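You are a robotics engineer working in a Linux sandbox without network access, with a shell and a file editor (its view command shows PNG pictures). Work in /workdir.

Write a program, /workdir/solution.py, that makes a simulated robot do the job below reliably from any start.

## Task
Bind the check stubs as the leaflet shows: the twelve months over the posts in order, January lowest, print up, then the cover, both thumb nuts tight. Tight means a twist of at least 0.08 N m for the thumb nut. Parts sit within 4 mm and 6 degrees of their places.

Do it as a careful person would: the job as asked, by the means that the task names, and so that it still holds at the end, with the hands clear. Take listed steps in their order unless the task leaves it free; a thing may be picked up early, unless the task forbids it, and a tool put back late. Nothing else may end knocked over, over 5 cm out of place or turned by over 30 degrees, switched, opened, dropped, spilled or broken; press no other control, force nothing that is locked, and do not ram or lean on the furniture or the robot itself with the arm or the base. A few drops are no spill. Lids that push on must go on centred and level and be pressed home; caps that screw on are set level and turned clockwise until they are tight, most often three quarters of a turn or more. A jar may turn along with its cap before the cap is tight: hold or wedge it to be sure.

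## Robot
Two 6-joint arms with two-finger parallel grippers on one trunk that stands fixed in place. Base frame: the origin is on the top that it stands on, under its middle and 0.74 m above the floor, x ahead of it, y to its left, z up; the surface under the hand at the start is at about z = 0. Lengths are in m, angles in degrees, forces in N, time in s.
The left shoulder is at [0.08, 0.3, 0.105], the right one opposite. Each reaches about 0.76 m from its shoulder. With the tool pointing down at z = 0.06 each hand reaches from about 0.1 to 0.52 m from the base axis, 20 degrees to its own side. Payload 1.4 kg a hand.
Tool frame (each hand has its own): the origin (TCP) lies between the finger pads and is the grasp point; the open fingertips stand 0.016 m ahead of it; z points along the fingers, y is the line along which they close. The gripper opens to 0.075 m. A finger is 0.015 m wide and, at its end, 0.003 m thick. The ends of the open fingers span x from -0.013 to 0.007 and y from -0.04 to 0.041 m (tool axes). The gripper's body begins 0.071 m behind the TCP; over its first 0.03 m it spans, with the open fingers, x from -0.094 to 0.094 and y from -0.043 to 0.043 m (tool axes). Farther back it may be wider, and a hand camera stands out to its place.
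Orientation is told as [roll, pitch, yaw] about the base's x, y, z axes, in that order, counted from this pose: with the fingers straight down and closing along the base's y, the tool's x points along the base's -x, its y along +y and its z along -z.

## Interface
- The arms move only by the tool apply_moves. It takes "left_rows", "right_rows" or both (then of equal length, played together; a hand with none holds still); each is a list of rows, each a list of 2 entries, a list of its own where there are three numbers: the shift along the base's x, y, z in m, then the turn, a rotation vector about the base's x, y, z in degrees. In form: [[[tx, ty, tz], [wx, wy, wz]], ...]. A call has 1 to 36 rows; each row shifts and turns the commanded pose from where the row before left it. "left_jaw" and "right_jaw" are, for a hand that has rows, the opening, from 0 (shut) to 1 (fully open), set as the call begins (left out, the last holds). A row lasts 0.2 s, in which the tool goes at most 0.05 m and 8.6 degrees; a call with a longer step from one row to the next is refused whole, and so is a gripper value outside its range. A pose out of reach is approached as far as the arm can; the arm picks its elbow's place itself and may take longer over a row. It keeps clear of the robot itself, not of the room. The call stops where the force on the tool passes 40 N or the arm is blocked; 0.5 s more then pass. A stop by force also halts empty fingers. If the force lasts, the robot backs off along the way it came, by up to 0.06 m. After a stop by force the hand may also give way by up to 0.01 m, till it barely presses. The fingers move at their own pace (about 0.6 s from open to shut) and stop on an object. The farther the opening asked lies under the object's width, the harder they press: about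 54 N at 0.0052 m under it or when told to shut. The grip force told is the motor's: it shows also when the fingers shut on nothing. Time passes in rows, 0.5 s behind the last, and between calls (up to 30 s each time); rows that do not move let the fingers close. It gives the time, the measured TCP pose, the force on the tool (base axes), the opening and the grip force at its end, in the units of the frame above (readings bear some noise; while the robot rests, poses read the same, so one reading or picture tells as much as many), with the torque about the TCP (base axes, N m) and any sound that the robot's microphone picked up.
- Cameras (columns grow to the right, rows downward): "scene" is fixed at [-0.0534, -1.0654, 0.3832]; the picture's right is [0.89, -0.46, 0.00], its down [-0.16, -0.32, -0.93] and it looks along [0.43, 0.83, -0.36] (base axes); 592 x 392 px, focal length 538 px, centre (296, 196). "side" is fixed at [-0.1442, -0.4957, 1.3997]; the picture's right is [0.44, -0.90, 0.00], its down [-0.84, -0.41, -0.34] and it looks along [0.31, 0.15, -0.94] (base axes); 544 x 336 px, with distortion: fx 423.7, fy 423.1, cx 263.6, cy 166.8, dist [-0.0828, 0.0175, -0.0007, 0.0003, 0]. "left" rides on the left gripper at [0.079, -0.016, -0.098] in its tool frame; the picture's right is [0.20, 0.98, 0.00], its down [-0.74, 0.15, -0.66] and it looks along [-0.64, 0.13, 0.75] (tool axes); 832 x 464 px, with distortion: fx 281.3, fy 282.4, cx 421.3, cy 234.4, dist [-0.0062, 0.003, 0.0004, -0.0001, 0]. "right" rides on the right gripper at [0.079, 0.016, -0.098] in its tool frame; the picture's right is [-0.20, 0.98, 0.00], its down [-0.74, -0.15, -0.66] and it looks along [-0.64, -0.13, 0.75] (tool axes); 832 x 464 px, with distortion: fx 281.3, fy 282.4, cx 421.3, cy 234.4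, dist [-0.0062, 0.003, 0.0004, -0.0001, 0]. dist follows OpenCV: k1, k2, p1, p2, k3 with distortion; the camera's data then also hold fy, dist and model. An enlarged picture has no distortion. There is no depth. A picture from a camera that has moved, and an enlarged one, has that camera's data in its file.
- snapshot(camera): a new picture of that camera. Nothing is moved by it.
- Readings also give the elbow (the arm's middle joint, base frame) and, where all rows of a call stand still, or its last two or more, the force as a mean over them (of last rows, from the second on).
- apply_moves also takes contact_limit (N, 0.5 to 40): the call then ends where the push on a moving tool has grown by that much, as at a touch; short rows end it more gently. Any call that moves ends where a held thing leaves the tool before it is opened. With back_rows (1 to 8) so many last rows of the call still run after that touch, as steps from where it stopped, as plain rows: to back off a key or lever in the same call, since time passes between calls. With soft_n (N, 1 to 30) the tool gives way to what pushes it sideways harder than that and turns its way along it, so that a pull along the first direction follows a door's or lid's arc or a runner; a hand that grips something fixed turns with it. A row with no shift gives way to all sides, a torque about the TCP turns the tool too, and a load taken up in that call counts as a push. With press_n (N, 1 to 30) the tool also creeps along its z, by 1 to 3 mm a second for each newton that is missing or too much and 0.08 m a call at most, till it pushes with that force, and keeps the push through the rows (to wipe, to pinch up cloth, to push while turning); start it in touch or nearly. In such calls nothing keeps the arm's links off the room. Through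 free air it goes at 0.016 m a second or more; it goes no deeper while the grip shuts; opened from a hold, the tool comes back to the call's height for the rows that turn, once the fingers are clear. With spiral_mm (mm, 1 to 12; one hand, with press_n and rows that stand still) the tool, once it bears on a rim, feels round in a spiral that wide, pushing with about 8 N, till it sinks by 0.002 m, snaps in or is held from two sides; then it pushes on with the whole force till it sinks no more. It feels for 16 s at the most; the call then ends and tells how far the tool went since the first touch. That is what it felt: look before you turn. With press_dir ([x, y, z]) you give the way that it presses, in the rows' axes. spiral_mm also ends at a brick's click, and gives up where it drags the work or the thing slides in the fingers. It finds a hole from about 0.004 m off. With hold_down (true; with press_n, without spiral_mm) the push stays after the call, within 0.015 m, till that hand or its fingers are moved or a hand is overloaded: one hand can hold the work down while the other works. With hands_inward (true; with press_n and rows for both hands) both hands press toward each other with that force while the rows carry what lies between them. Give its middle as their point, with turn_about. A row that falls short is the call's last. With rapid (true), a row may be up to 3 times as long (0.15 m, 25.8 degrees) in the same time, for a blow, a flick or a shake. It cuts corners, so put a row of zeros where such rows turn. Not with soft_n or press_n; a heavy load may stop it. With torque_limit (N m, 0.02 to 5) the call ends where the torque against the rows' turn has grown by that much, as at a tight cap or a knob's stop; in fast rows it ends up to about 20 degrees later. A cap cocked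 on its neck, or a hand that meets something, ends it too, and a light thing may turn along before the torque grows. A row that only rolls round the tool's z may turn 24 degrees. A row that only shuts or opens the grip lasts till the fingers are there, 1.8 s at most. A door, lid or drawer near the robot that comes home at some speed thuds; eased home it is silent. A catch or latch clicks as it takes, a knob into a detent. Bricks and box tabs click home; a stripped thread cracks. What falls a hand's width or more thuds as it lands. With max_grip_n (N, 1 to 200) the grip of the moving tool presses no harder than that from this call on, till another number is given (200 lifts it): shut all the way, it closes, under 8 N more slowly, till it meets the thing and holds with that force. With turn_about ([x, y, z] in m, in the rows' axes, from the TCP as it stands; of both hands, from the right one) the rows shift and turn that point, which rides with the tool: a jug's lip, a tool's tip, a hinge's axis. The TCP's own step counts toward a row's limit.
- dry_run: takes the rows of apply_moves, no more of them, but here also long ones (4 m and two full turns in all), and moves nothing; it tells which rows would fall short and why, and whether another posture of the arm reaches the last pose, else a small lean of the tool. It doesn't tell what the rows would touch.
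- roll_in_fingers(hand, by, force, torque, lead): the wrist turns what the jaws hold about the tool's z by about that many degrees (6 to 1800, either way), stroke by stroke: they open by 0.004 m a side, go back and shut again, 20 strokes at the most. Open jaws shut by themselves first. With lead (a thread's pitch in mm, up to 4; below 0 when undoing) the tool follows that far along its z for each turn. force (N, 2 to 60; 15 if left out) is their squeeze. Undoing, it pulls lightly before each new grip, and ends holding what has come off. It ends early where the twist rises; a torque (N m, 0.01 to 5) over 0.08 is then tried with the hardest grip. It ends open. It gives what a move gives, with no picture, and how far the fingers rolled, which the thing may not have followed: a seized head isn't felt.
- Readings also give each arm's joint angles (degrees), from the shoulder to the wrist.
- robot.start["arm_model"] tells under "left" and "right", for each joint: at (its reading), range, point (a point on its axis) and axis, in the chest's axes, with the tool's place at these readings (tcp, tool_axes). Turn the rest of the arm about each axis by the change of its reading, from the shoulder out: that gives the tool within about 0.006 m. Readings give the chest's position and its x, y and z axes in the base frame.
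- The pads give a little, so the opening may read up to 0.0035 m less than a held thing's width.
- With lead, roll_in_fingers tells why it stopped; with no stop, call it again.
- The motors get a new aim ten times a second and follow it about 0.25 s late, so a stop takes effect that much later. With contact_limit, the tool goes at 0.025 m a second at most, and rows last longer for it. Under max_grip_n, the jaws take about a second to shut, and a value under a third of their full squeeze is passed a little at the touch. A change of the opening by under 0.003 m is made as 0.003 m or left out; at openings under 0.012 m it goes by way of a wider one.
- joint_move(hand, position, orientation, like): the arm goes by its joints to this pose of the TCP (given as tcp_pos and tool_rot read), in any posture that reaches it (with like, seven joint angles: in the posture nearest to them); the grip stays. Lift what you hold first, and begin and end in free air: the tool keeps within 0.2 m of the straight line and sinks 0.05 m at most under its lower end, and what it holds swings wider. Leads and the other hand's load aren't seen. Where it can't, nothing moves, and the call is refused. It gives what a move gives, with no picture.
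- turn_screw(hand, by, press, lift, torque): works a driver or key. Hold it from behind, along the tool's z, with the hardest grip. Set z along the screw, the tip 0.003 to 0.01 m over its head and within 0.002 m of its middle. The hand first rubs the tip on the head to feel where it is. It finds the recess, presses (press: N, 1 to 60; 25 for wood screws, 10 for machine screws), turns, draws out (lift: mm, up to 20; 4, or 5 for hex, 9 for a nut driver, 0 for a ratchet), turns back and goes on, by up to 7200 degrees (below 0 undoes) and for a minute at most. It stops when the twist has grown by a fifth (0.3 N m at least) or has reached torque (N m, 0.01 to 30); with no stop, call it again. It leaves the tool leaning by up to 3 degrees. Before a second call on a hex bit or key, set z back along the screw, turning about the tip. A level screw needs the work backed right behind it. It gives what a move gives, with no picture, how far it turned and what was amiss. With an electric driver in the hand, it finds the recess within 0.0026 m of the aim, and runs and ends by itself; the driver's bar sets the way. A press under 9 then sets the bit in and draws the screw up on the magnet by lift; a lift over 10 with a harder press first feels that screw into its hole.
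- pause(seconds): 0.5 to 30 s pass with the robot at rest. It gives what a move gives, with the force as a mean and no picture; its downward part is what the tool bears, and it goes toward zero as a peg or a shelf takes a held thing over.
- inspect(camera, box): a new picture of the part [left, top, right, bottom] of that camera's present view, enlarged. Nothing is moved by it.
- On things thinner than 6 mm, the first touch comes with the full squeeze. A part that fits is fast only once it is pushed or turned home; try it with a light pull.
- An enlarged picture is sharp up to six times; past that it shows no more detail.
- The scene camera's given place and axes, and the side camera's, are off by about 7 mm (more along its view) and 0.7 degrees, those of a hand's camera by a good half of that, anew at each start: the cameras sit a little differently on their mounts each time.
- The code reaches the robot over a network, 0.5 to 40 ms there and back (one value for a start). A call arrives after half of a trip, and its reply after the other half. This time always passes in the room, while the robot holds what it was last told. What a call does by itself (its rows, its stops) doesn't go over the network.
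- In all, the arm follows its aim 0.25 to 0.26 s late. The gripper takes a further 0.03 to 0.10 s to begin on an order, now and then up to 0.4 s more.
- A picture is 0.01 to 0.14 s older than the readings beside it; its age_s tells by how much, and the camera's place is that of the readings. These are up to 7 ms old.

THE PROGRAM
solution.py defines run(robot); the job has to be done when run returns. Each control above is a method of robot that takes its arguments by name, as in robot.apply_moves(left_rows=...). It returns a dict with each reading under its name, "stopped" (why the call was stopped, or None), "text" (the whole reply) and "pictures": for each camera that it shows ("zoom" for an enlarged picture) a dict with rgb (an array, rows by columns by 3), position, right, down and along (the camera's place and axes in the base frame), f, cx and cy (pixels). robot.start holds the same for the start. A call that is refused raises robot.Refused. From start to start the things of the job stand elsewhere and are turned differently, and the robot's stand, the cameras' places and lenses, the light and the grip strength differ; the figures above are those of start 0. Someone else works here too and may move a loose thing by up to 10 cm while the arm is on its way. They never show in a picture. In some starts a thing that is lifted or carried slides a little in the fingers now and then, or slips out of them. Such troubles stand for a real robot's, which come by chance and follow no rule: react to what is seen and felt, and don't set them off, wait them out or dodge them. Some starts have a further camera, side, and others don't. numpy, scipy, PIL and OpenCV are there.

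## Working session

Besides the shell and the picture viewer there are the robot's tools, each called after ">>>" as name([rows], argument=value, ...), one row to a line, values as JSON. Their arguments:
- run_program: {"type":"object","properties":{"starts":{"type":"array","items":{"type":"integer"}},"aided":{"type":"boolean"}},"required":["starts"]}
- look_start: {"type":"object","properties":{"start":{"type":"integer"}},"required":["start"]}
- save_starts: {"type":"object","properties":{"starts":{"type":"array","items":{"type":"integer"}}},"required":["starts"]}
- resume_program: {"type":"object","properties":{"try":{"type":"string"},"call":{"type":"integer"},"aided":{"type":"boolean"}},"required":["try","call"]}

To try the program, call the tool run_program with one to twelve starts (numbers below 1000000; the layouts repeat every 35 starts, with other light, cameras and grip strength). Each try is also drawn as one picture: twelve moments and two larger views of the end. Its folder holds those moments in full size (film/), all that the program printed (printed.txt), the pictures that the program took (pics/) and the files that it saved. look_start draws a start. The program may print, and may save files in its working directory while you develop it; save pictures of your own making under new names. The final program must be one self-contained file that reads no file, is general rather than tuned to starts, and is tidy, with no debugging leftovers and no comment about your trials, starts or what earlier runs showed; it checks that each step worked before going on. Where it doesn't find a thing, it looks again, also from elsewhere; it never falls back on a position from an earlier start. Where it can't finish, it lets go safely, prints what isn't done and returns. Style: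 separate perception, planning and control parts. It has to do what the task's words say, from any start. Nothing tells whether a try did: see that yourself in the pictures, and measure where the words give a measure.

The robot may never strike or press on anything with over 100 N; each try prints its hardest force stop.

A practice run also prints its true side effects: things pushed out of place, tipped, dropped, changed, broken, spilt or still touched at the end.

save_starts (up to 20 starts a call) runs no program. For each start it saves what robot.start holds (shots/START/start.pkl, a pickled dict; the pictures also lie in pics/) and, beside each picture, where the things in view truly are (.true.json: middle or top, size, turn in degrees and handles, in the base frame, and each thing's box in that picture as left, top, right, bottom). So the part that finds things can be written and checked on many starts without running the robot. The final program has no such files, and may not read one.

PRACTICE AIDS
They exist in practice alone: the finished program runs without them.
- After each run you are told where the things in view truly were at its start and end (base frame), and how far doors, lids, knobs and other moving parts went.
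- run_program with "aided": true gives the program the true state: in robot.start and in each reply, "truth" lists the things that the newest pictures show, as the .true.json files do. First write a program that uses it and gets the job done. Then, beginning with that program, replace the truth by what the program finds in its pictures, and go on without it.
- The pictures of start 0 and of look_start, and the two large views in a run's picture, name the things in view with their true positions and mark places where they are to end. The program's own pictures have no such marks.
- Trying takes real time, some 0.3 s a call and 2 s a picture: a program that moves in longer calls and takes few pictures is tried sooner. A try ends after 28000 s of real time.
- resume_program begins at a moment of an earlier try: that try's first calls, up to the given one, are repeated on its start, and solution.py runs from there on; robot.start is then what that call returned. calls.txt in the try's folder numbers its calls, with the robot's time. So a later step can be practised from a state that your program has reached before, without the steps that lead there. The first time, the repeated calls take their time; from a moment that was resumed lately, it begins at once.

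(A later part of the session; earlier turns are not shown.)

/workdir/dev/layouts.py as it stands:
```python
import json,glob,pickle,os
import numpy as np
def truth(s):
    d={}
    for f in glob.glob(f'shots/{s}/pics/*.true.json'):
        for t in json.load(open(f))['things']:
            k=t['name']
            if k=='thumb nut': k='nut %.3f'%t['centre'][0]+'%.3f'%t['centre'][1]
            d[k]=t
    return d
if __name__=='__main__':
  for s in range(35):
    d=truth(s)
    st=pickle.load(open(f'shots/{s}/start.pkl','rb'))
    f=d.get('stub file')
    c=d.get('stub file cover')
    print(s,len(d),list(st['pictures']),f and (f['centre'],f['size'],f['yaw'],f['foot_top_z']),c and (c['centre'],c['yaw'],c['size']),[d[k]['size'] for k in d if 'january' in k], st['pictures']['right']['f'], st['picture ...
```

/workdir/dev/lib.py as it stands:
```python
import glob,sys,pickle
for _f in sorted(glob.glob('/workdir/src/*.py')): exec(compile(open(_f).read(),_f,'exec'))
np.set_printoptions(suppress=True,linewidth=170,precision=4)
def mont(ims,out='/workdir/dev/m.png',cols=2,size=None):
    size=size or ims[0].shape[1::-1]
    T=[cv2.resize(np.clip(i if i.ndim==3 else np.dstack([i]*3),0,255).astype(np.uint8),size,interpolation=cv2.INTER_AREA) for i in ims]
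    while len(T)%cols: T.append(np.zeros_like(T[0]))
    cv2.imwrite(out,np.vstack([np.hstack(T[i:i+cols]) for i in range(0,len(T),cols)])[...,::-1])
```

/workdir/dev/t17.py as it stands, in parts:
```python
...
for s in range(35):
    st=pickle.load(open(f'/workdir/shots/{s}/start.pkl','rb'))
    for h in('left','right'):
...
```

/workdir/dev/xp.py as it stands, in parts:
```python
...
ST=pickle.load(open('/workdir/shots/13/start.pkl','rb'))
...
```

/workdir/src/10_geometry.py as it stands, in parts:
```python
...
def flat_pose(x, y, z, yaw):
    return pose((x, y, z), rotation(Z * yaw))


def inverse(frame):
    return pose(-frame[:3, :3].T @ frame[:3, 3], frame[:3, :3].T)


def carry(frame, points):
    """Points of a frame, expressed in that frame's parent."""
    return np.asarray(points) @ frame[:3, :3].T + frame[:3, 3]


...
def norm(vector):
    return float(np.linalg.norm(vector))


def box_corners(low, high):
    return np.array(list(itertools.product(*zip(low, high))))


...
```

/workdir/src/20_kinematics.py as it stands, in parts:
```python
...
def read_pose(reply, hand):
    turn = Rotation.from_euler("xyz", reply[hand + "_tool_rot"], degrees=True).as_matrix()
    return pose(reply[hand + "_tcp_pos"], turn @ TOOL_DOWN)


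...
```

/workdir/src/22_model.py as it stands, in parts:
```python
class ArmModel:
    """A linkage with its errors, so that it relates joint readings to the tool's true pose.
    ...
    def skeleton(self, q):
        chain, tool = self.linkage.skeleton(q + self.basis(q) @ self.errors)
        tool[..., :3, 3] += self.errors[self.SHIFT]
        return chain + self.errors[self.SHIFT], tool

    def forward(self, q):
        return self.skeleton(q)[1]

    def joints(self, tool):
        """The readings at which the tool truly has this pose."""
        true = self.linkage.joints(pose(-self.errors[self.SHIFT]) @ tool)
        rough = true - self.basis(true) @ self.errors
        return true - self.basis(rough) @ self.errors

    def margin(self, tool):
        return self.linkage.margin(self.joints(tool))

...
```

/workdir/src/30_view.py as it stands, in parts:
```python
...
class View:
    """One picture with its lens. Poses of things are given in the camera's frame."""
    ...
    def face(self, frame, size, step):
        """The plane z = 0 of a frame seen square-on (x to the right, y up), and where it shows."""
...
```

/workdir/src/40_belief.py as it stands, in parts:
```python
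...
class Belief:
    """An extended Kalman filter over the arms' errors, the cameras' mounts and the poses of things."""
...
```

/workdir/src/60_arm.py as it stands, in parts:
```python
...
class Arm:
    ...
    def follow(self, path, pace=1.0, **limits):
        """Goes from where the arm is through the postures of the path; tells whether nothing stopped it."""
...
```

View /workdir/dev/m.png

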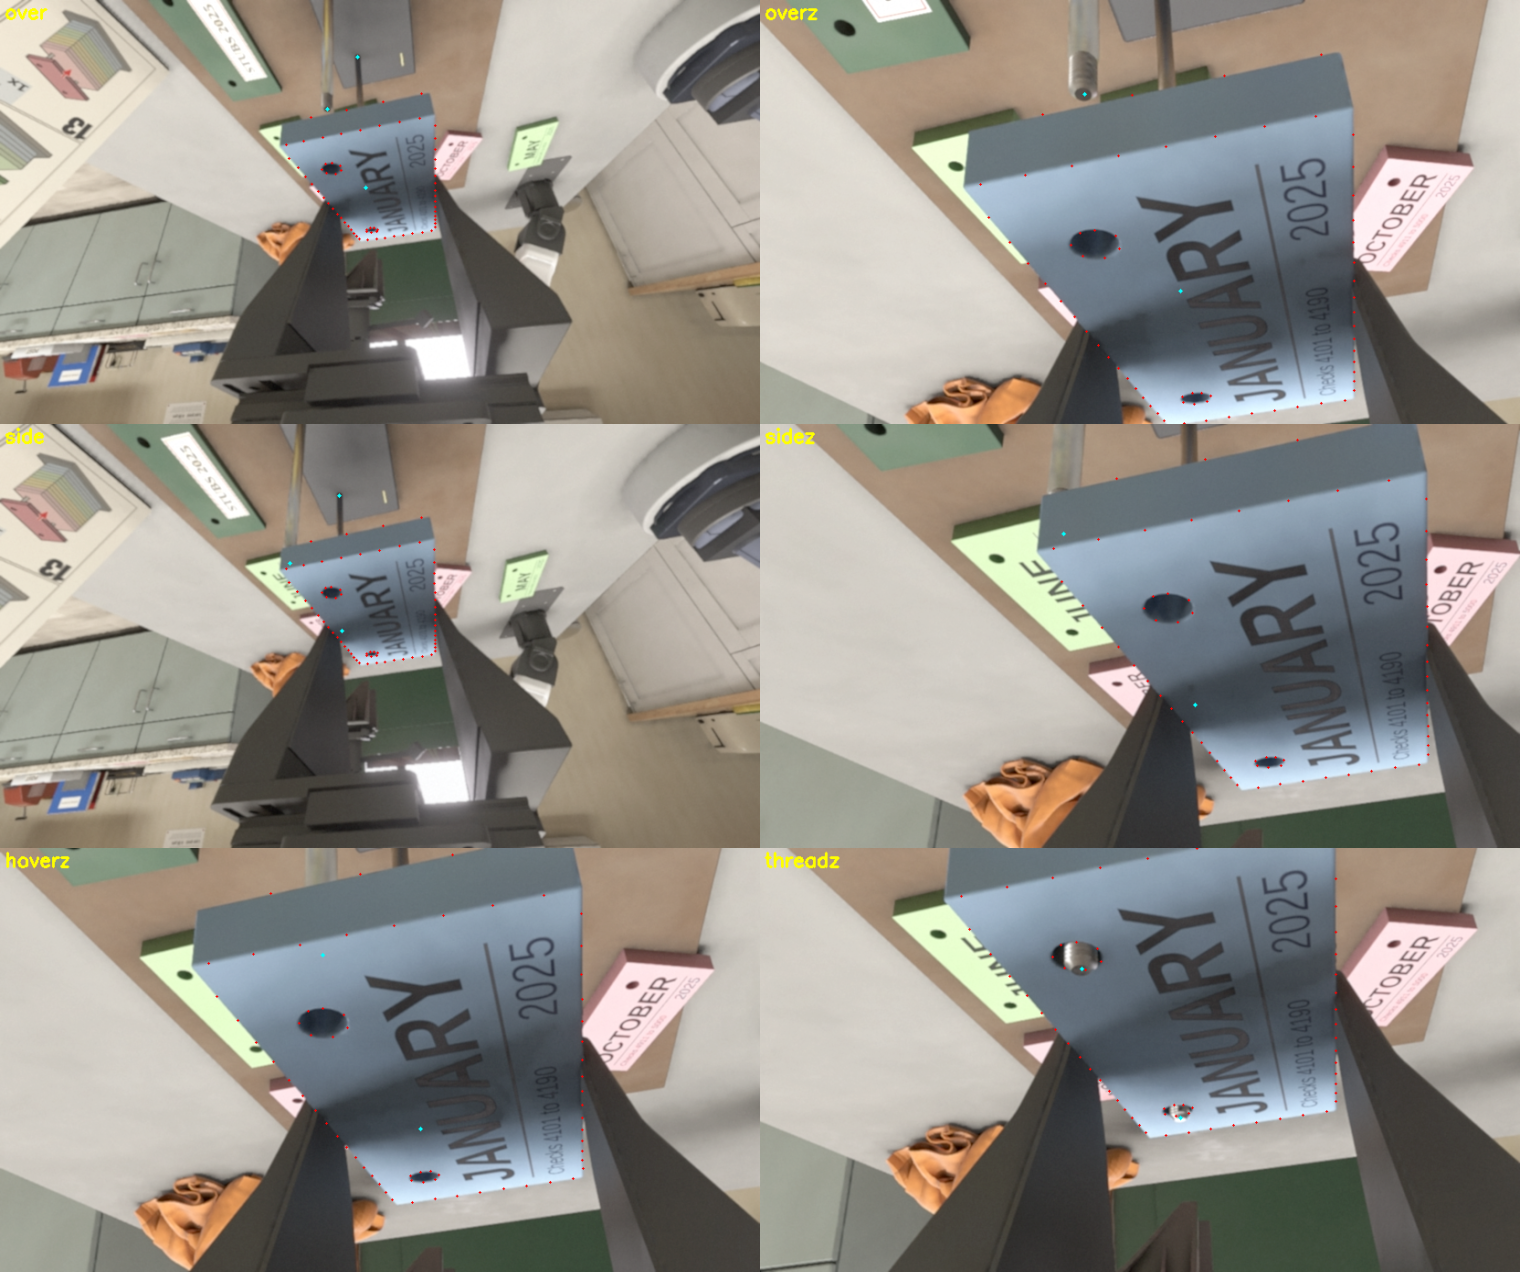

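```bash
cd /workdir/dev; sed -i "s#glob.glob(f'shots/#glob.glob(f'/workdir/shots/#" layouts.py; python - <<'E'
from lib import *
from layouts import truth
ims=[]
for s in range(35):
    st=pickle.load(open(f'/workdir/shots/{s}/start.pkl','rb')); d=truth(s); f=d['stub file']
    print(s,f['centre'][:2],f['yaw'],'S' if 'side' in st['pictures'] else '',end=' | ')
    if 'side' in st['pictures'] and (s in(15,21) or len(ims)<10):
        v=View(st['pictures']['side']); im,sh=v.face(inverse(v.told)@flat_pose(.3,0,.006,-math.pi/2),(1.7,1.1),.0045); im=np.clip(im,0,255).astype(np.uint8).copy(); cv2.putText(im,str(s),(5,20),0,.7,(255,255,0),2); ims.append(im)
mont(ims[:12],cols=4)
E
```

```text
0 [0.27, -0.295] -90.0 S | 1 [0.32, -0.045] -90.0 S | 2 [0.32, -0.145] -90.0 S | 3 [0.269, -0.097] -89.0 S | 4 [0.32, -0.095] -90.0 S | 5 [0.32, 0.155] -90.0 S | 6 [0.32, -0.145] -90.0 S | 7 [0.32, -0.095] -90.0 S | 8 [0.32, -0.045] -90.0 S | 9 [0.32, -0.045] -90.0 S | 10 [0.31, -0.096] -90.0 S | 11 [0.32, 0.155] -90.0 S | 12 [0.316, -0.097] -91.0 S | 13 [0.32, -0.095] -90.0 S | 14 [0.32, -0.045] -90.0 S | 15 [0.283, 0.18] 176.0 S | 16 [0.278, 0.2] -97.0 S | 17 [0.274, 0.205] -93.0 S | 18 [0.32, -0.045] -90.0 S | 19 [0.32, -0.145] -90.0 S | 20 [0.27, -0.095] -90.0 S | 21 [0.297, -0.143] 149.0 S | 22 [0.32, 0.155] -90.0 S | 23 [0.32, 0.155] -90.0 S | 24 [0.32, -0.245] -90.0 S | 25 [0.32, -0.095] -90.0 S | 26 [0.32, -0.045] -90.0 S | 27 [0.332, -0.033] -86.0 S | 28 [0.32, -0.095] -90.0 S | 29 [0.32, -0.045] -90.0 S | 30 [0.32, -0.045] -90.0 S | 31 [0.32, 0.155] -90.0 S | 32 [0.32, -0.145] -90.0 S | 33 [0.32, -0.145] -90.0 S | 34 [0.32, -0.145] -90.0 S | 
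```

View /workdir/dev/m.png

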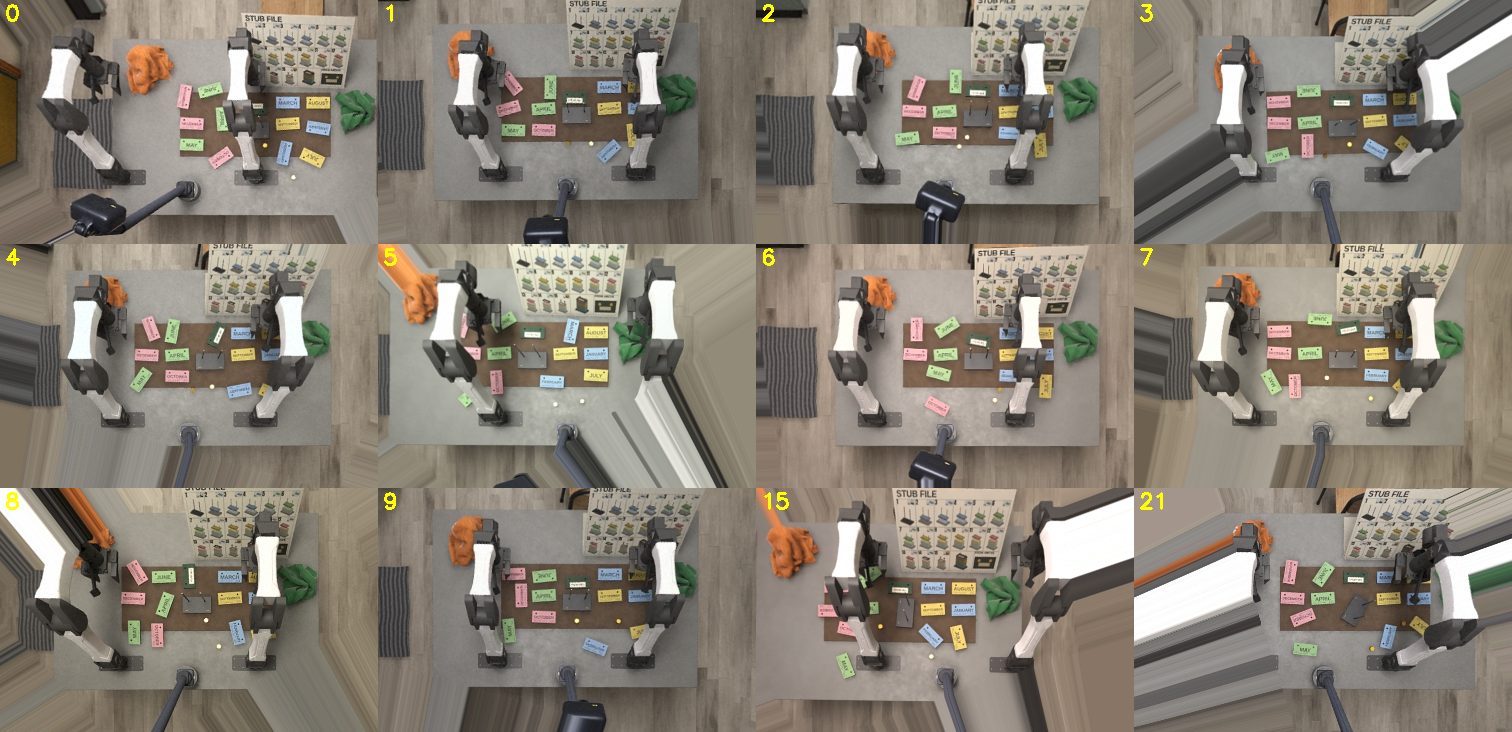

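```bash
cd /workdir; cat > src/50_space.py <<'E'
# ================================================================ planning

# Spheres (x, y, z, radius) that cover the hand, in the tool's frame; a finger's y counts from its gripping face.
FINGER_SPHERES = np.array([(x, out, z, radius) for z, out, radius, row in (
    (14.8, 1.4, 1.5, (-4.5, 0, 4.3)), (10, 1.9, 2.0, (-9, -3, 3.8)), (4, 2.4, 2.6, (-14, -6, 3.2)),
    (-4, 3.2, 3.5, (-20, -10, 2.5)), (-14, 4.4, 4.8, (-28, -13, 1.5)), (-26, 7, 8, (-38, -20, -2)),
    (-42, 11, 13, (-52, -28, -6)), (-60, 14, 16, (-80, -48, -10))) for x in row]) * MM
BODY_SPHERES = np.array([(x, y, -77, 20) for x in (-14, -47, -80) for y in (-28, 0, 28)]
                        + [(-44, 0, z, 36) for z in (-110, -140, -170)]) * MM
CAMERA_SPHERES = np.array([(86, 17, -106, 21), (55, 12, -112, 13), (27, 7, -119, 13), (0, 3, -124, 13)]) * MM
LEAF_SPHERES = np.array([(x, y, -5, 8) for x in np.linspace(-48, 48, 9) for y in np.linspace(-21, 21, 4)]) * MM
# Spheres along the links: how far along the chain from the shoulder, and the radius.
LINK_SPHERES = np.array([(along, 40 * MM) for along in np.arange(0.4, 1.9, 0.2)]
                        + [(along, 45 * MM) for along in (2.0, 2.5, 3.0)])


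def carry_spheres(frame, spheres):
    return np.column_stack([carry(frame, spheres[:, :3]), spheres[:, 3]])


def hand_spheres(hand, opening):
    finger = FINGER_SPHERES + [0, opening / 2, 0, 0]
    return np.vstack([finger, finger * [1, -1, 1, 1], BODY_SPHERES,
                      CAMERA_SPHERES * [1, 1 if hand == "right" else -1, 1, 1]])


def arm_spheres(model, q, carried):
    """Centres (for each posture) and radii of the links' spheres and of those that the tool carries."""
    chain, tool = model.skeleton(np.atleast_2d(q))
    shares = np.maximum(0, 1 - np.abs(LINK_SPHERES[:, :1] - np.arange(4)))
    held = carried[:, :3] @ np.swapaxes(tool[:, :3, :3], 1, 2) + tool[:, None, :3, 3]
    return np.concatenate([shares @ chain, held], 1), np.r_[LINK_SPHERES[:, 1], carried[:, 3]]


@dataclass
class Box:
    """An obstacle: a box in a frame, grown by a rounding."""
    frame: np.ndarray
    low: tuple
    high: tuple
    rounding: float = 0.0

    def distance(self, points):
        local = carry(inverse(self.frame), points)
        beyond = np.maximum(self.low - local, local - self.high)
        return np.linalg.norm(np.maximum(beyond, 0), axis=-1) + np.minimum(beyond.max(-1), 0) - self.rounding

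    def corners(self):
        return carry(self.frame, box_corners(np.subtract(self.low, self.rounding), np.add(self.high, self.rounding)))


def clearance(boxes, centres, radii, enough=50 * MM):
    """For each set of spheres, the least gap to the boxes, counted up to `enough`."""
    gaps = np.full(centres.shape[:-1], enough)
    lows, highs = centres - radii[:, None] - enough, centres + radii[:, None] + enough
    for box in boxes:
        corners = box.corners()
        near = ((lows < corners.max(0)) & (highs > corners.min(0))).all(-1)
        if near.any():
            gaps[near] = np.minimum(gaps[near], box.distance(centres[near]) - np.broadcast_to(radii, near.shape)[near])
    return gaps.min(-1)


class Router:
    """Finds ways for one arm, with what it carries, between obstacles."""
    JOINT_MARGIN = 2 * DEG
    TRAVEL_GAP = 22 * MM
    WEIGHTS = np.array([1.0, 1.0, 0.8, 0.5, 0.45, 0.35])

    def __init__(self, model, boxes, carried):
        self.model, self.boxes, self.carried = model, boxes, carried

    def gaps(self, postures):
        return clearance(self.boxes, *arm_spheres(self.model, postures, self.carried), 1.5 * self.TRAVEL_GAP)

    def length(self, step):
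        return np.linalg.norm(step * self.WEIGHTS, axis=-1)

    def route(self, start, goal):
        """Postures that lead from start to goal, or None. The gap may narrow towards the ends to theirs."""
        ends = np.array([start, goal])
        end_gaps = self.gaps(ends) - 2 * MM

        def free(a, b):
            postures = np.linspace(a, b, 2 + int(self.length(b - a) / (1.2 * DEG)))
            away = self.length(postures[:, None] - ends)
            needed = np.minimum((end_gaps + np.maximum(away - 2 * DEG, 0) * 1.0 * MM / DEG).min(1), self.TRAVEL_GAP)
            return all((self.gaps(postures[part]) >= needed[part]).all() for part in (np.s_[::6], np.s_[:]))

        if free(start, goal):
            return [goal]
        random = np.random.default_rng(1)
        path = self.search(start, goal, free, random)
        return None if path is None else self.shorten(path, free, random)[1:]

    def search(self, start, goal, free, random):
        """Grows a tree from either end until the two meet."""
        low, high = self.model.linkage.limits.T + [[self.JOINT_MARGIN + 1 * DEG], [-self.JOINT_MARGIN - 1 * DEG]]
        trees = [[[start]], [[goal]]]
        for attempt in range(600):
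            own, other = trees[attempt % 2], trees[1 - attempt % 2]
            spread = min(8 + 0.4 * attempt, 40) * DEG / np.sqrt(self.WEIGHTS)
            aim = np.clip(start + random.random() * (goal - start) + random.normal(size=6) * spread, low, high)
            branch = min(own, key=lambda branch: self.length(branch[-1] - aim))
            aim = branch[-1] + (aim - branch[-1]) * min(1, 25 * DEG / self.length(aim - branch[-1]))
            if self.model.linkage.margin(aim) < self.JOINT_MARGIN or not free(branch[-1], aim):
                continue
            own.append(branch + [aim])
            facing = min(other, key=lambda branch: self.length(branch[-1] - aim))
            if free(aim, facing[-1]):
                path = own[-1] + facing[::-1]
                return path if attempt % 2 == 0 else path[::-1]
        return None

    def shorten(self, path, free, random):
        for _ in range(25):
            if len(path) < 3:
                break
            first, second = np.sort(random.choice(len(path) - 1, 2, replace=False))
            a, b = (path[k] + random.random() * (path[k + 1] - path[k]) for k in (first, second))
            if free(a, b):
                path = path[:first + 1] + [a, b] + path[second + 1:]
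        kept = [path[0]]
        for here, ahead in zip(path[1:], path[2:]):
            if not free(kept[-1], ahead):
                kept.append(here)
        return kept + [path[-1]]
E
cd dev; cat > t21.py <<'E'
from xp import *
m=ArmModel(ST,'right'); H=hand_spheres('right',.075); q0=m.linkage.joints(read_pose(ST,'right')); print(q0/DEG)
def rep(q):
    q=np.radians(q); C=m.forward(q)@m.mount; c,r=arm_spheres(m,q,H); g=C[:3,3]-C[:3,2]*C[2,3]/C[2,2]
    print(q/DEG,'cam',C[:3,3].round(2),'looks at',g[:2].round(2),'right',C[:3,0].round(2),'down',C[:2,1].round(2),'low %.2f'%(c[0,5:,2]-r[5:]).min(),'x max %.2f y max %.2f'%(c[0,:,0].max(),c[0,:,1].max()))
for q in ([0,22,55,75,0,0],[0,15,55,80,0,0],[0,-5,70,84,-40,110],[0,-5,70,84,40,-110],[35,5,65,84,-40,110],[35,5,65,84,40,-110],[50,15,55,84,-40,110],[50,15,55,84,40,-110],[-15,-20,85,84,-40,110],[-15,-20,85,84,40,-110],[20,0,80,80,-25,70],[20,0,80,80,25,-70],[30,10,70,80,0,0],[55,0,85,75,-30,100],[10,20,45,84,-45,110],[10,20,45,84,45,-110]): rep(q)
E
python t21.py
```

```text
[ 0.3459 26.2697 73.2039 82.2257 -0.1103  0.3457]
[ 0. 22. 55. 75.  0.  0.] cam [ 0.36 -0.28  0.27] looks at [ 0.98 -0.37] right [0.18 0.98 0.09] down [ 0.38 -0.15] low 0.20 x max 0.52 y max -0.25
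[ 0. 15. 55. 80.  0.  0.] cam [ 0.32 -0.28  0.31] looks at [ 1.1 -0.4] right [0.18 0.98 0.09] down [ 0.35 -0.15] low 0.24 x max 0.48 y max -0.25
[  0.  -5.  70.  84. -40. 110.] cam [ 0.34 -0.17  0.5 ] looks at [ 0.42 -0.14] right [ 0.91 -0.4   0.12] down [-0.39 -0.91] low 0.33 x max 0.40 y max -0.14
[   0.   -5.   70.   84.   40. -110.] cam [ 0.31 -0.44  0.49] looks at [ 0.53 -0.43] right [-0.91 -0.11 -0.4 ] down [-0.11  0.99] low 0.33 x max 0.40 y max -0.30
[ 35.   5.  65.  84. -40. 110.] cam [ 0.26 -0.    0.47] looks at [0.27 0.04] right [0.98 0.19 0.04] down [ 0.2  -0.98] low 0.31 x max 0.35 y max 0.04
[  35.    5.   65.   84.   40. -110.] cam [ 0.39 -0.24  0.47] looks at [ 0.51 -0.14] right [-0.71 -0.63 -0.32] down [-0.66  0.75] low 0.31 x max 0.46 y max -0.11
[ 50.  15.  55.  84. -40. 110.] cam [0.21 0.07 0.46] looks at [0.21 0.11] right [0.9  0.44 0.04] down [ 0.44 -0.89] low 0.30 x max 0.31 y max 0.12
[  50.   15.   55.   84.   40. -110.] cam [ 0.39 -0.12  0.46] looks at [0.48 0.  ] right [-0.52 -0.79 -0.32] down [-0.83  0.55] low 0.30 x max 0.45 y max 0.00
[-15. -20.  85.  84. -40. 110.] cam [ 0.29 -0.23  0.49] looks at [ 0.38 -0.23] right [ 0.77 -0.62  0.13] down [-0.61 -0.78] low 0.32 x max 0.36 y max -0.20
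[ -15.  -20.   85.   84.   40. -110.] cam [ 0.2  -0.48  0.48] looks at [ 0.41 -0.53] right [-0.9   0.13 -0.41] down [0.15 0.99] low 0.32 x max 0.30 y max -0.28
[ 20.   0.  80.  80. -25.  70.] cam [ 0.26 -0.08  0.38] looks at [ 0.45 -0.13] right [0.82 0.44 0.37] down [ 0.34 -0.89] low 0.23 x max 0.40 y max -0.06
[ 20.   0.  80.  80.  25. -70.] cam [ 0.32 -0.34  0.36] looks at [ 0.56 -0.16] right [-0.86  0.2  -0.48] down [-0.04  0.9 ] low 0.23 x max 0.43 y max -0.20
[30. 10. 70. 80.  0.  0.] cam [ 0.25 -0.17  0.29] looks at [ 0.69 -0.  ] right [-0.32  0.94  0.06] down [0.51 0.12] low 0.20 x max 0.43 y max -0.06
[ 55.   0.  85.  75. -30. 100.] cam [0.13 0.04 0.38] looks at [0.2  0.03] right [0.8  0.59 0.12] down [ 0.57 -0.81] low 0.23 x max 0.26 y max 0.08
[ 10.  20.  45.  84. -45. 110.] cam [ 0.42 -0.11  0.49] looks at [ 0.48 -0.03] right [ 0.97 -0.21  0.09] down [-0.19 -0.97] low 0.32 x max 0.48 y max -0.07
[  10.   20.   45.   84.   45. -110.] cam [ 0.44 -0.37  0.48] looks at [ 0.65 -0.37] right [-0.88 -0.26 -0.39] down [-0.24  0.97] low 0.32 x max 0.53 y max -0.24
```

```bash
cd /workdir; cat > solution.py <<'E'
import sys; sys.path.insert(0,'/workdir/dev')
from lib import *
def run(robot):
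    B=Belief({h:ArmModel(robot.start,h) for h in('left','right')}); A={h:Arm(robot,h,B) for h in B.models}; log=[]
    mir=lambda h,q: np.radians(q)*([1]*6 if h=='right' else [-1,1,1,1,-1,-1])
    PARK=[-25,-10,75,80,0,0]
    for h in A: A[h].follow([mir(h,[0,15,55,80,0,0]),mir(h,PARK)])
    for h in A:
        for q in ([0,-5,70,84,40,-110],[-15,-20,85,84,-40,110],[20,0,80,80,-25,70],[35,5,65,84,-40,110],[55,0,85,75,-30,100]):
            ok=A[h].follow([mir(h,q)]); r=robot.snapshot(camera=h)
            if not ok: print(h,q,A[h].reply['text'][:300])
            log.append(dict(tag='survey',cam=h,pic=r['pictures'][h],read={k:v for k,v in A[h].reply.items() if k not in('pictures','truth')},truth=r.get('truth'),q=A[h].q))
        A[h].follow([mir(h,PARK)])
    pickle.dump(log,open('log.pkl','wb'))
E
```

```text
(no output)
```

>>> run_program(starts=[0,3,5,15,21,12], aided=true)

```text
start 0: the program ran to its end; ended at 50 s after 24 calls; force stops 0; side effects: none; picture: runs/010_start0/film.png
truly, at the start (base frame, m): stub file middle [0.27, -0.295, 0.081], turned -90.0 degrees; january stub pad middle [0.281, -0.579, 0.011], turned 81.0 degrees; february stub pad middle [0.169, -0.427, 0.011], turned 168.0 degrees; march stub pad middle [0.395, -0.442, 0.011], turned -90.0 degrees; april stub pad middle [0.321, -0.149, 0.011], turned -175.0 degrees; may stub pad middle [0.205, -0.012, 0.011], turned -92.0 degrees; june stub pad middle [0.45, -0.094, 0.01], turned 106.0 degrees; july stub pad middle [0.148, -0.552, 0.01], turned 65.0 degrees; august stub pad middle [0.395, -0.578, 0.011], turned -90.0 degrees; september stub pad middle [0.3, -0.442, 0.011], turned -86.0 degrees; october stub pad middle [0.148, -0.143, 0.01], turned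 124.0 degrees; november stub pad middle [0.421, 0.021, 0.011], turned 170.0 degrees; december stub pad middle [0.3, -0.012, 0.011], turned -93.0 degrees; stub file cover middle [0.369, -0.295, 0.01], turned 89.0 degrees; thumb nut middle [0.202, -0.341, 0.013], turned -61.0 degrees; thumb nut middle [0.061, -0.468, 0.007], turned 63.0 degrees
truly, at the end (base frame, m): stub file middle [0.27, -0.295, 0.081], turned -90.0 degrees; january stub pad middle [0.281, -0.579, 0.011], turned 81.0 degrees; february stub pad middle [0.169, -0.427, 0.011], turned 168.0 degrees; march stub pad middle [0.395, -0.442, 0.011], turned -90.0 degrees; april stub pad middle [0.321, -0.149, 0.011], turned -175.0 degrees; may stub pad middle [0.205, -0.012, 0.011], turned -92.0 degrees; june stub pad middle [0.45, -0.094, 0.01], turned 106.0 degrees; july stub pad middle [0.148, -0.552, 0.01], turned 65.0 degrees; august stub pad middle [0.395, -0.578, 0.011], turned -90.0 degrees; september stub pad middle [0.3, -0.442, 0.011], turned -86.0 degrees; october stub pad middle [0.148, -0.143, 0.01], turned 124.0 degrees; november stub pad middle [0.421, 0.021, 0.011], turned 170.0 degrees; december stub pad middle [0.3, -0.012, 0.011], turned -93.0 degrees; stub file cover middle [0.369, -0.295, 0.01], turned 89.0 degrees; thumb nut middle [0.202, -0.341, 0.013], turned -61.0 degrees; thumb nut middle [0.061, -0.468, 0.007], turned 63.0 degrees

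start 3: the program ran to its end; ended at 50 s after 24 calls; force stops 0; side effects: none; picture: runs/010_start3/film.png
truly, at the start (base frame, m): stub file middle [0.269, -0.097, 0.081], turned -89.0 degrees; january stub pad middle [0.306, -0.379, 0.011], turned -87.0 degrees; february stub pad middle [0.176, -0.246, 0.011], turned -119.0 degrees; march stub pad middle [0.398, -0.241, 0.011], turned -89.0 degrees; april stub pad middle [0.295, 0.051, 0.011], turned -85.0 degrees; may stub pad middle [0.147, 0.195, 0.011], turned 104.0 degrees; june stub pad middle [0.436, 0.054, 0.011], turned 92.0 degrees; july stub pad middle [0.185, -0.386, 0.011], turned 51.0 degrees; august stub pad middle [0.401, -0.377, 0.011], turned -89.0 degrees; september stub pad middle [0.303, -0.243, 0.011], turned -85.0 degrees; october stub pad middle [0.19, 0.06, 0.011], turned 1.0 degrees; november stub pad middle [0.387, 0.189, 0.011], turned -87.0 degrees; december stub pad middle [0.292, 0.187, 0.011], turned -92.0 degrees; stub file cover middle [0.394, -0.094, 0.01], turned -91.0 degrees; thumb nut middle [0.197, -0.128, 0.013], turned -76.0 degrees; thumb nut middle [0.145, -0.019, 0.01], turned -29.0 degrees
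truly, at the end (base frame, m): stub file middle [0.269, -0.097, 0.081], turned -89.0 degrees; january stub pad middle [0.306, -0.379, 0.011], turned -87.0 degrees; february stub pad middle [0.176, -0.246, 0.011], turned -119.0 degrees; march stub pad middle [0.398, -0.241, 0.011], turned -89.0 degrees; april stub pad middle [0.295, 0.051, 0.011], turned -85.0 degrees; may stub pad middle [0.147, 0.195, 0.011], turned 104.0 degrees; june stub pad middle [0.436, 0.054, 0.011], turned 92.0 degrees; july stub pad middle [0.185, -0.386, 0.011], turned 51.0 degrees; august stub pad middle [0.401, -0.377, 0.011], turned -89.0 degrees; september stub pad middle [0.303, -0.243, 0.011], turned -85.0 degrees; october stub pad middle [0.19, 0.06, 0.011], turned 1.0 degrees; november stub pad middle [0.387, 0.189, 0.011], turned -87.0 degrees; december stub pad middle [0.292, 0.187, 0.011], turned -92.0 degrees; stub file cover middle [0.394, -0.094, 0.01], turned -91.0 degrees; thumb nut middle [0.197, -0.128, 0.013], turned -76.0 degrees; thumb nut middle [0.145, -0.019, 0.01], turned -29.0 degrees

start 5: the program ran to its end; ended at 51 s after 24 calls; force stops 0; side effects: none; picture: runs/010_start5/film.png
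truly, at the start (base frame, m): stub file middle [0.32, 0.155, 0.081], turned -90.0 degrees; january stub pad middle [0.35, -0.128, 0.011], turned -88.0 degrees; february stub pad middle [0.225, 0.067, 0.011], turned -93.0 degrees; march stub pad middle [0.45, -0.018, 0.011], turned 169.0 degrees; april stub pad middle [0.35, 0.302, 0.011], turned -86.0 degrees; may stub pad middle [0.164, 0.431, 0.008], turned 132.0 degrees; june stub pad middle [0.489, 0.283, 0.011], turned -59.0 degrees; july stub pad middle [0.255, -0.128, 0.011], turned -93.0 degrees; august stub pad middle [0.445, -0.128, 0.011], turned -90.0 degrees; september stub pad middle [0.35, 0.008, 0.011], turned -86.0 degrees; october stub pad middle [0.221, 0.313, 0.011], turned 5.0 degrees; november stub pad middle [0.474, 0.467, 0.011], turned -17.0 degrees; december stub pad middle [0.35, 0.438, 0.011], turned -93.0 degrees; stub file cover middle [0.445, 0.155, 0.01], turned -92.0 degrees; thumb nut middle [0.124, 0.051, 0.007], turned 2.0 degrees; thumb nut middle [0.139, -0.068, 0.007], turned -48.0 degrees
truly, at the end (base frame, m): stub file middle [0.32, 0.155, 0.081], turned -90.0 degrees; january stub pad middle [0.35, -0.128, 0.011], turned -88.0 degrees; february stub pad middle [0.225, 0.067, 0.011], turned -93.0 degrees; march stub pad middle [0.45, -0.018, 0.011], turned 169.0 degrees; april stub pad middle [0.35, 0.302, 0.011], turned -86.0 degrees; may stub pad middle [0.164, 0.431, 0.008], turned 132.0 degrees; june stub pad middle [0.489, 0.283, 0.011], turned -59.0 degrees; july stub pad middle [0.255, -0.128, 0.011], turned -93.0 degrees; august stub pad middle [0.445, -0.128, 0.011], turned -90.0 degrees; september stub pad middle [0.35, 0.008, 0.011], turned -86.0 degrees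; october stub pad middle [0.221, 0.313, 0.011], turned 5.0 degrees; november stub pad middle [0.474, 0.467, 0.011], turned -17.0 degrees; december stub pad middle [0.35, 0.438, 0.011], turned -93.0 degrees; stub file cover middle [0.445, 0.155, 0.01], turned -92.0 degrees; thumb nut middle [0.124, 0.051, 0.007], turned 2.0 degrees; thumb nut middle [0.139, -0.068, 0.007], turned -48.0 degrees

start 15: the program ran to its end; ended at 50 s after 24 calls; force stops 0; side effects: none; picture: runs/010_start15/film.png
truly, at the start (base frame, m): stub file middle [0.283, 0.18, 0.081], turned 176.0 degrees; january stub pad middle [0.3, -0.078, 0.011], turned -88.0 degrees; february stub pad middle [0.183, 0.065, 0.011], turned -134.0 degrees; march stub pad middle [0.395, 0.058, 0.011], turned -90.0 degrees; april stub pad middle [0.3, 0.352, 0.011], turned -86.0 degrees; may stub pad middle [0.045, 0.444, 0.005], turned -159.0 degrees; june stub pad middle [0.441, 0.343, 0.011], turned -50.0 degrees; july stub pad middle [0.177, -0.057, 0.011], turned -165.0 degrees; august stub pad middle [0.395, -0.078, 0.011], turned -90.0 degrees; september stub pad middle [0.3, 0.058, 0.011], turned -86.0 degrees; october stub pad middle [0.206, 0.424, 0.011], turned -101.0 degrees; november stub pad middle [0.395, 0.488, 0.011], turned -88.0 degrees; december stub pad middle [0.287, 0.514, 0.011], turned 91.0 degrees; stub file cover middle [0.395, 0.205, 0.01], turned -92.0 degrees; thumb nut middle [0.22, 0.289, 0.013], turned -165.0 degrees; thumb nut middle [0.091, 0.062, 0.007], turned -178.0 degrees
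truly, at the end (base frame, m): stub file middle [0.283, 0.18, 0.081], turned 176.0 degrees; january stub pad middle [0.3, -0.078, 0.011], turned -88.0 degrees; february stub pad middle [0.183, 0.065, 0.011], turned -134.0 degrees; march stub pad middle [0.395, 0.058, 0.011], turned -90.0 degrees; april stub pad middle [0.3, 0.352, 0.011], turned -86.0 degrees; may stub pad middle [0.045, 0.444, 0.005], turned -159.0 degrees; june stub pad middle [0.441, 0.343, 0.011], turned -50.0 degrees; july stub pad middle [0.177, -0.057, 0.011], turned -165.0 degrees; august stub pad middle [0.395, -0.078, 0.011], turned -90.0 degrees; september stub pad middle [0.3, 0.058, 0.011], turned -86.0 degrees; october stub pad middle [0.206, 0.424, 0.011], turned -101.0 degrees; november stub pad middle [0.395, 0.488, 0.011], turned -88.0 degrees; december stub pad middle [0.287, 0.514, 0.011], turned 91.0 degrees; stub file cover middle [0.395, 0.205, 0.01], turned -92.0 degrees; thumb nut middle [0.22, 0.289, 0.013], turned -165.0 degrees; thumb nut middle [0.091, 0.062, 0.007], turned -178.0 degrees

start 21: the program ran to its end; ended at 50 s after 24 calls; force stops 0; side effects: none; picture: runs/010_start21/film.png
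truly, at the start (base frame, m): stub file middle [0.297, -0.143, 0.081], turned 149.0 degrees; january stub pad middle [0.35, -0.428, 0.011], turned -88.0 degrees; february stub pad middle [0.18, -0.292, 0.009], turned -12.0 degrees; march stub pad middle [0.445, -0.292, 0.011], turned -90.0 degrees; april stub pad middle [0.35, 0.002, 0.011], turned -86.0 degrees; may stub pad middle [0.121, 0.08, 0.005], turned -96.0 degrees; june stub pad middle [0.457, 0.0, 0.011], turned 146.0 degrees; july stub pad middle [0.221, -0.442, 0.011], turned 53.0 degrees; august stub pad middle [0.445, -0.428, 0.011], turned -90.0 degrees; september stub pad middle [0.35, -0.292, 0.011], turned -86.0 degrees; october stub pad middle [0.264, 0.091, 0.011], turned 112.0 degrees; november stub pad middle [0.467, 0.148, 0.011], turned 171.0 degrees; december stub pad middle [0.35, 0.138, 0.011], turned -93.0 degrees; stub file cover middle [0.445, -0.145, 0.01], turned -92.0 degrees; thumb nut middle [0.125, -0.221, 0.007], turned -10.0 degrees; thumb nut middle [0.238, -0.358, 0.013], turned -177.0 degrees
truly, at the end (base frame, m): stub file middle [0.297, -0.143, 0.081], turned 149.0 degrees; january stub pad middle [0.35, -0.428, 0.011], turned -88.0 degrees; february stub pad middle [0.18, -0.292, 0.009], turned -12.0 degrees; march stub pad middle [0.445, -0.292, 0.011], turned -90.0 degrees; april stub pad middle [0.35, 0.002, 0.011], turned -86.0 degrees; may stub pad middle [0.121, 0.08, 0.005], turned -96.0 degrees; june stub pad middle [0.457, 0.0, 0.011], turned 146.0 degrees; july stub pad middle [0.221, -0.442, 0.011], turned 53.0 degrees; august stub pad middle [0.445, -0.428, 0.011], turned -90.0 degrees; september stub pad middle [0.35, -0.292, 0.011], turned -86.0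 degrees; october stub pad middle [0.264, 0.091, 0.011], turned 112.0 degrees; november stub pad middle [0.467, 0.148, 0.011], turned 171.0 degrees; december stub pad middle [0.35, 0.138, 0.011], turned -93.0 degrees; stub file cover middle [0.445, -0.145, 0.01], turned -92.0 degrees; thumb nut middle [0.125, -0.221, 0.007], turned -10.0 degrees; thumb nut middle [0.238, -0.358, 0.013], turned -177.0 degrees

start 12: the program ran to its end; ended at 50 s after 24 calls; force stops 0; side effects: none; picture: runs/010_start12/film.png
truly, at the start (base frame, m): stub file middle [0.316, -0.097, 0.081], turned -91.0 degrees; january stub pad middle [0.342, -0.38, 0.011], turned -89.0 degrees; february stub pad middle [0.249, -0.243, 0.011], turned -94.0 degrees; march stub pad middle [0.439, -0.246, 0.011], turned -91.0 degrees; april stub pad middle [0.348, 0.049, 0.011], turned -87.0 degrees; may stub pad middle [0.189, 0.218, 0.01], turned -43.0 degrees; june stub pad middle [0.454, 0.083, 0.011], turned 176.0 degrees; july stub pad middle [0.202, -0.381, 0.011], turned 28.0 degrees; august stub pad middle [0.437, -0.382, 0.011], turned -91.0 degrees; september stub pad middle [0.344, -0.245, 0.011], turned -87.0 degrees; october stub pad middle [0.216, 0.072, 0.011], turned 50.0 degrees; november stub pad middle [0.465, 0.202, 0.011], turned -51.0 degrees; december stub pad middle [0.35, 0.185, 0.011], turned -94.0 degrees; stub file cover middle [0.441, -0.099, 0.01], turned -93.0 degrees; thumb nut middle [0.193, -0.214, 0.01], turned 103.0 degrees; thumb nut middle [0.205, -0.101, 0.013], turned -111.0 degrees
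truly, at the end (base frame, m): stub file middle [0.316, -0.097, 0.081], turned -91.0 degrees; january stub pad middle [0.342, -0.38, 0.011], turned -89.0 degrees; february stub pad middle [0.249, -0.243, 0.011], turned -94.0 degrees; march stub pad middle [0.439, -0.246, 0.011], turned -91.0 degrees; april stub pad middle [0.348, 0.049, 0.011], turned -87.0 degrees; may stub pad middle [0.189, 0.218, 0.01], turned -43.0 degrees; june stub pad middle [0.454, 0.083, 0.011], turned 176.0 degrees; july stub pad middle [0.202, -0.381, 0.011], turned 28.0 degrees; august stub pad middle [0.437, -0.382, 0.011], turned -91.0 degrees; september stub pad middle [0.344, -0.245, 0.011], turned -87.0 degrees; october stub pad middle [0.216, 0.072, 0.011], turned 50.0 degrees; november stub pad middle [0.465, 0.202, 0.011], turned -51.0 degrees; december stub pad middle [0.35, 0.185, 0.011], turned -94.0 degrees; stub file cover middle [0.441, -0.099, 0.01], turned -93.0 degrees; thumb nut middle [0.193, -0.214, 0.01], turned 103.0 degrees; thumb nut middle [0.205, -0.101, 0.013], turned -111.0 degrees
```

```bash
cd /workdir/dev; python - <<'E'
from lib import *
from layouts import truth
L=pickle.load(open('/workdir/runs/010_start0/log.pkl','rb')); L2=pickle.load(open('/workdir/runs/010_start15/log.pkl','rb'))
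mont([l['pic']['rgb'] for l in L[:5]]+[L2[8]['pic']['rgb']])
for s in range(35):
    d=truth(s); print(s,[(k[:3],t['tilt'],t['centre'][2]) for k,t in d.items() if t['tilt']>0],len(d),end=' | ')
E
```

```text
0 [('jun', 8, 0.01), ('jul', 7, 0.01), ('oct', 6, 0.01)] 16 | 1 [('feb', 3, 0.008), ('nut', 27, 0.01)] 16 | 2 [('jul', 6, 0.011)] 16 | 3 [('nut', 27, 0.01)] 16 | 4 [('feb', 7, 0.009), ('jul', 5, 0.009), ('nut', 21, 0.009)] 16 | 5 [('may', 4, 0.008)] 16 | 6 [('nut', 23, 0.01)] 16 | 7 [('jun', 10, 0.01), ('jul', 5, 0.01), ('oct', 6, 0.011)] 16 | 8 [('feb', 5, 0.01), ('may', 6, 0.01), ('jul', 7, 0.009), ('oct', 5, 0.009)] 16 | 9 [('may', 5, 0.01), ('jul', 7, 0.01)] 16 | 10 [('jul', 5, 0.01)] 16 | 11 [('jul', 5, 0.01)] 16 | 12 [('may', 5, 0.01), ('nut', 29, 0.01)] 16 | 13 [] 16 | 14 [('jul', 12, 0.011)] 16 | 15 [] 16 | 16 [('jul', 4, 0.009)] 16 | 17 [('jun', 5, 0.01), ('jul', 4, 0.009)] 16 | 18 [('may', 5, 0.01)] 16 | 19 [('jul', 4, 0.009)] 16 | 20 [('oct', 9, 0.01), ('nut', 23, 0.01)] 16 | 21 [('feb', 4, 0.009)] 16 | 22 [('nut', 25, 0.01)] 16 | 23 [('feb', 5, 0.009), ('jul', 5, 0.01)] 16 | 24 [('feb', 3, 0.009)] 16 | 25 [('feb', 4, 0.009), ('jul', 6, 0.01)] 16 | 26 [('feb', 4, 0.009), ('jun', 6, 0.011), ('jul', 7, 0.011)] 16 | 27 [] 16 | 28 [('nut', 85, 0.009)] 16 | 29 [('jun', 6, 0.011), ('jul', 4, 0.009), ('nut', 24, 0.01)] 16 | 30 [('jul', 7, 0.009), ('oct', 5, 0.011)] 16 | 31 [('jul', 5, 0.008), ('oct', 5, 0.01)] 16 | 32 [] 16 | 33 [] 16 | 34 [('feb', 6, 0.008)] 16 | 
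```

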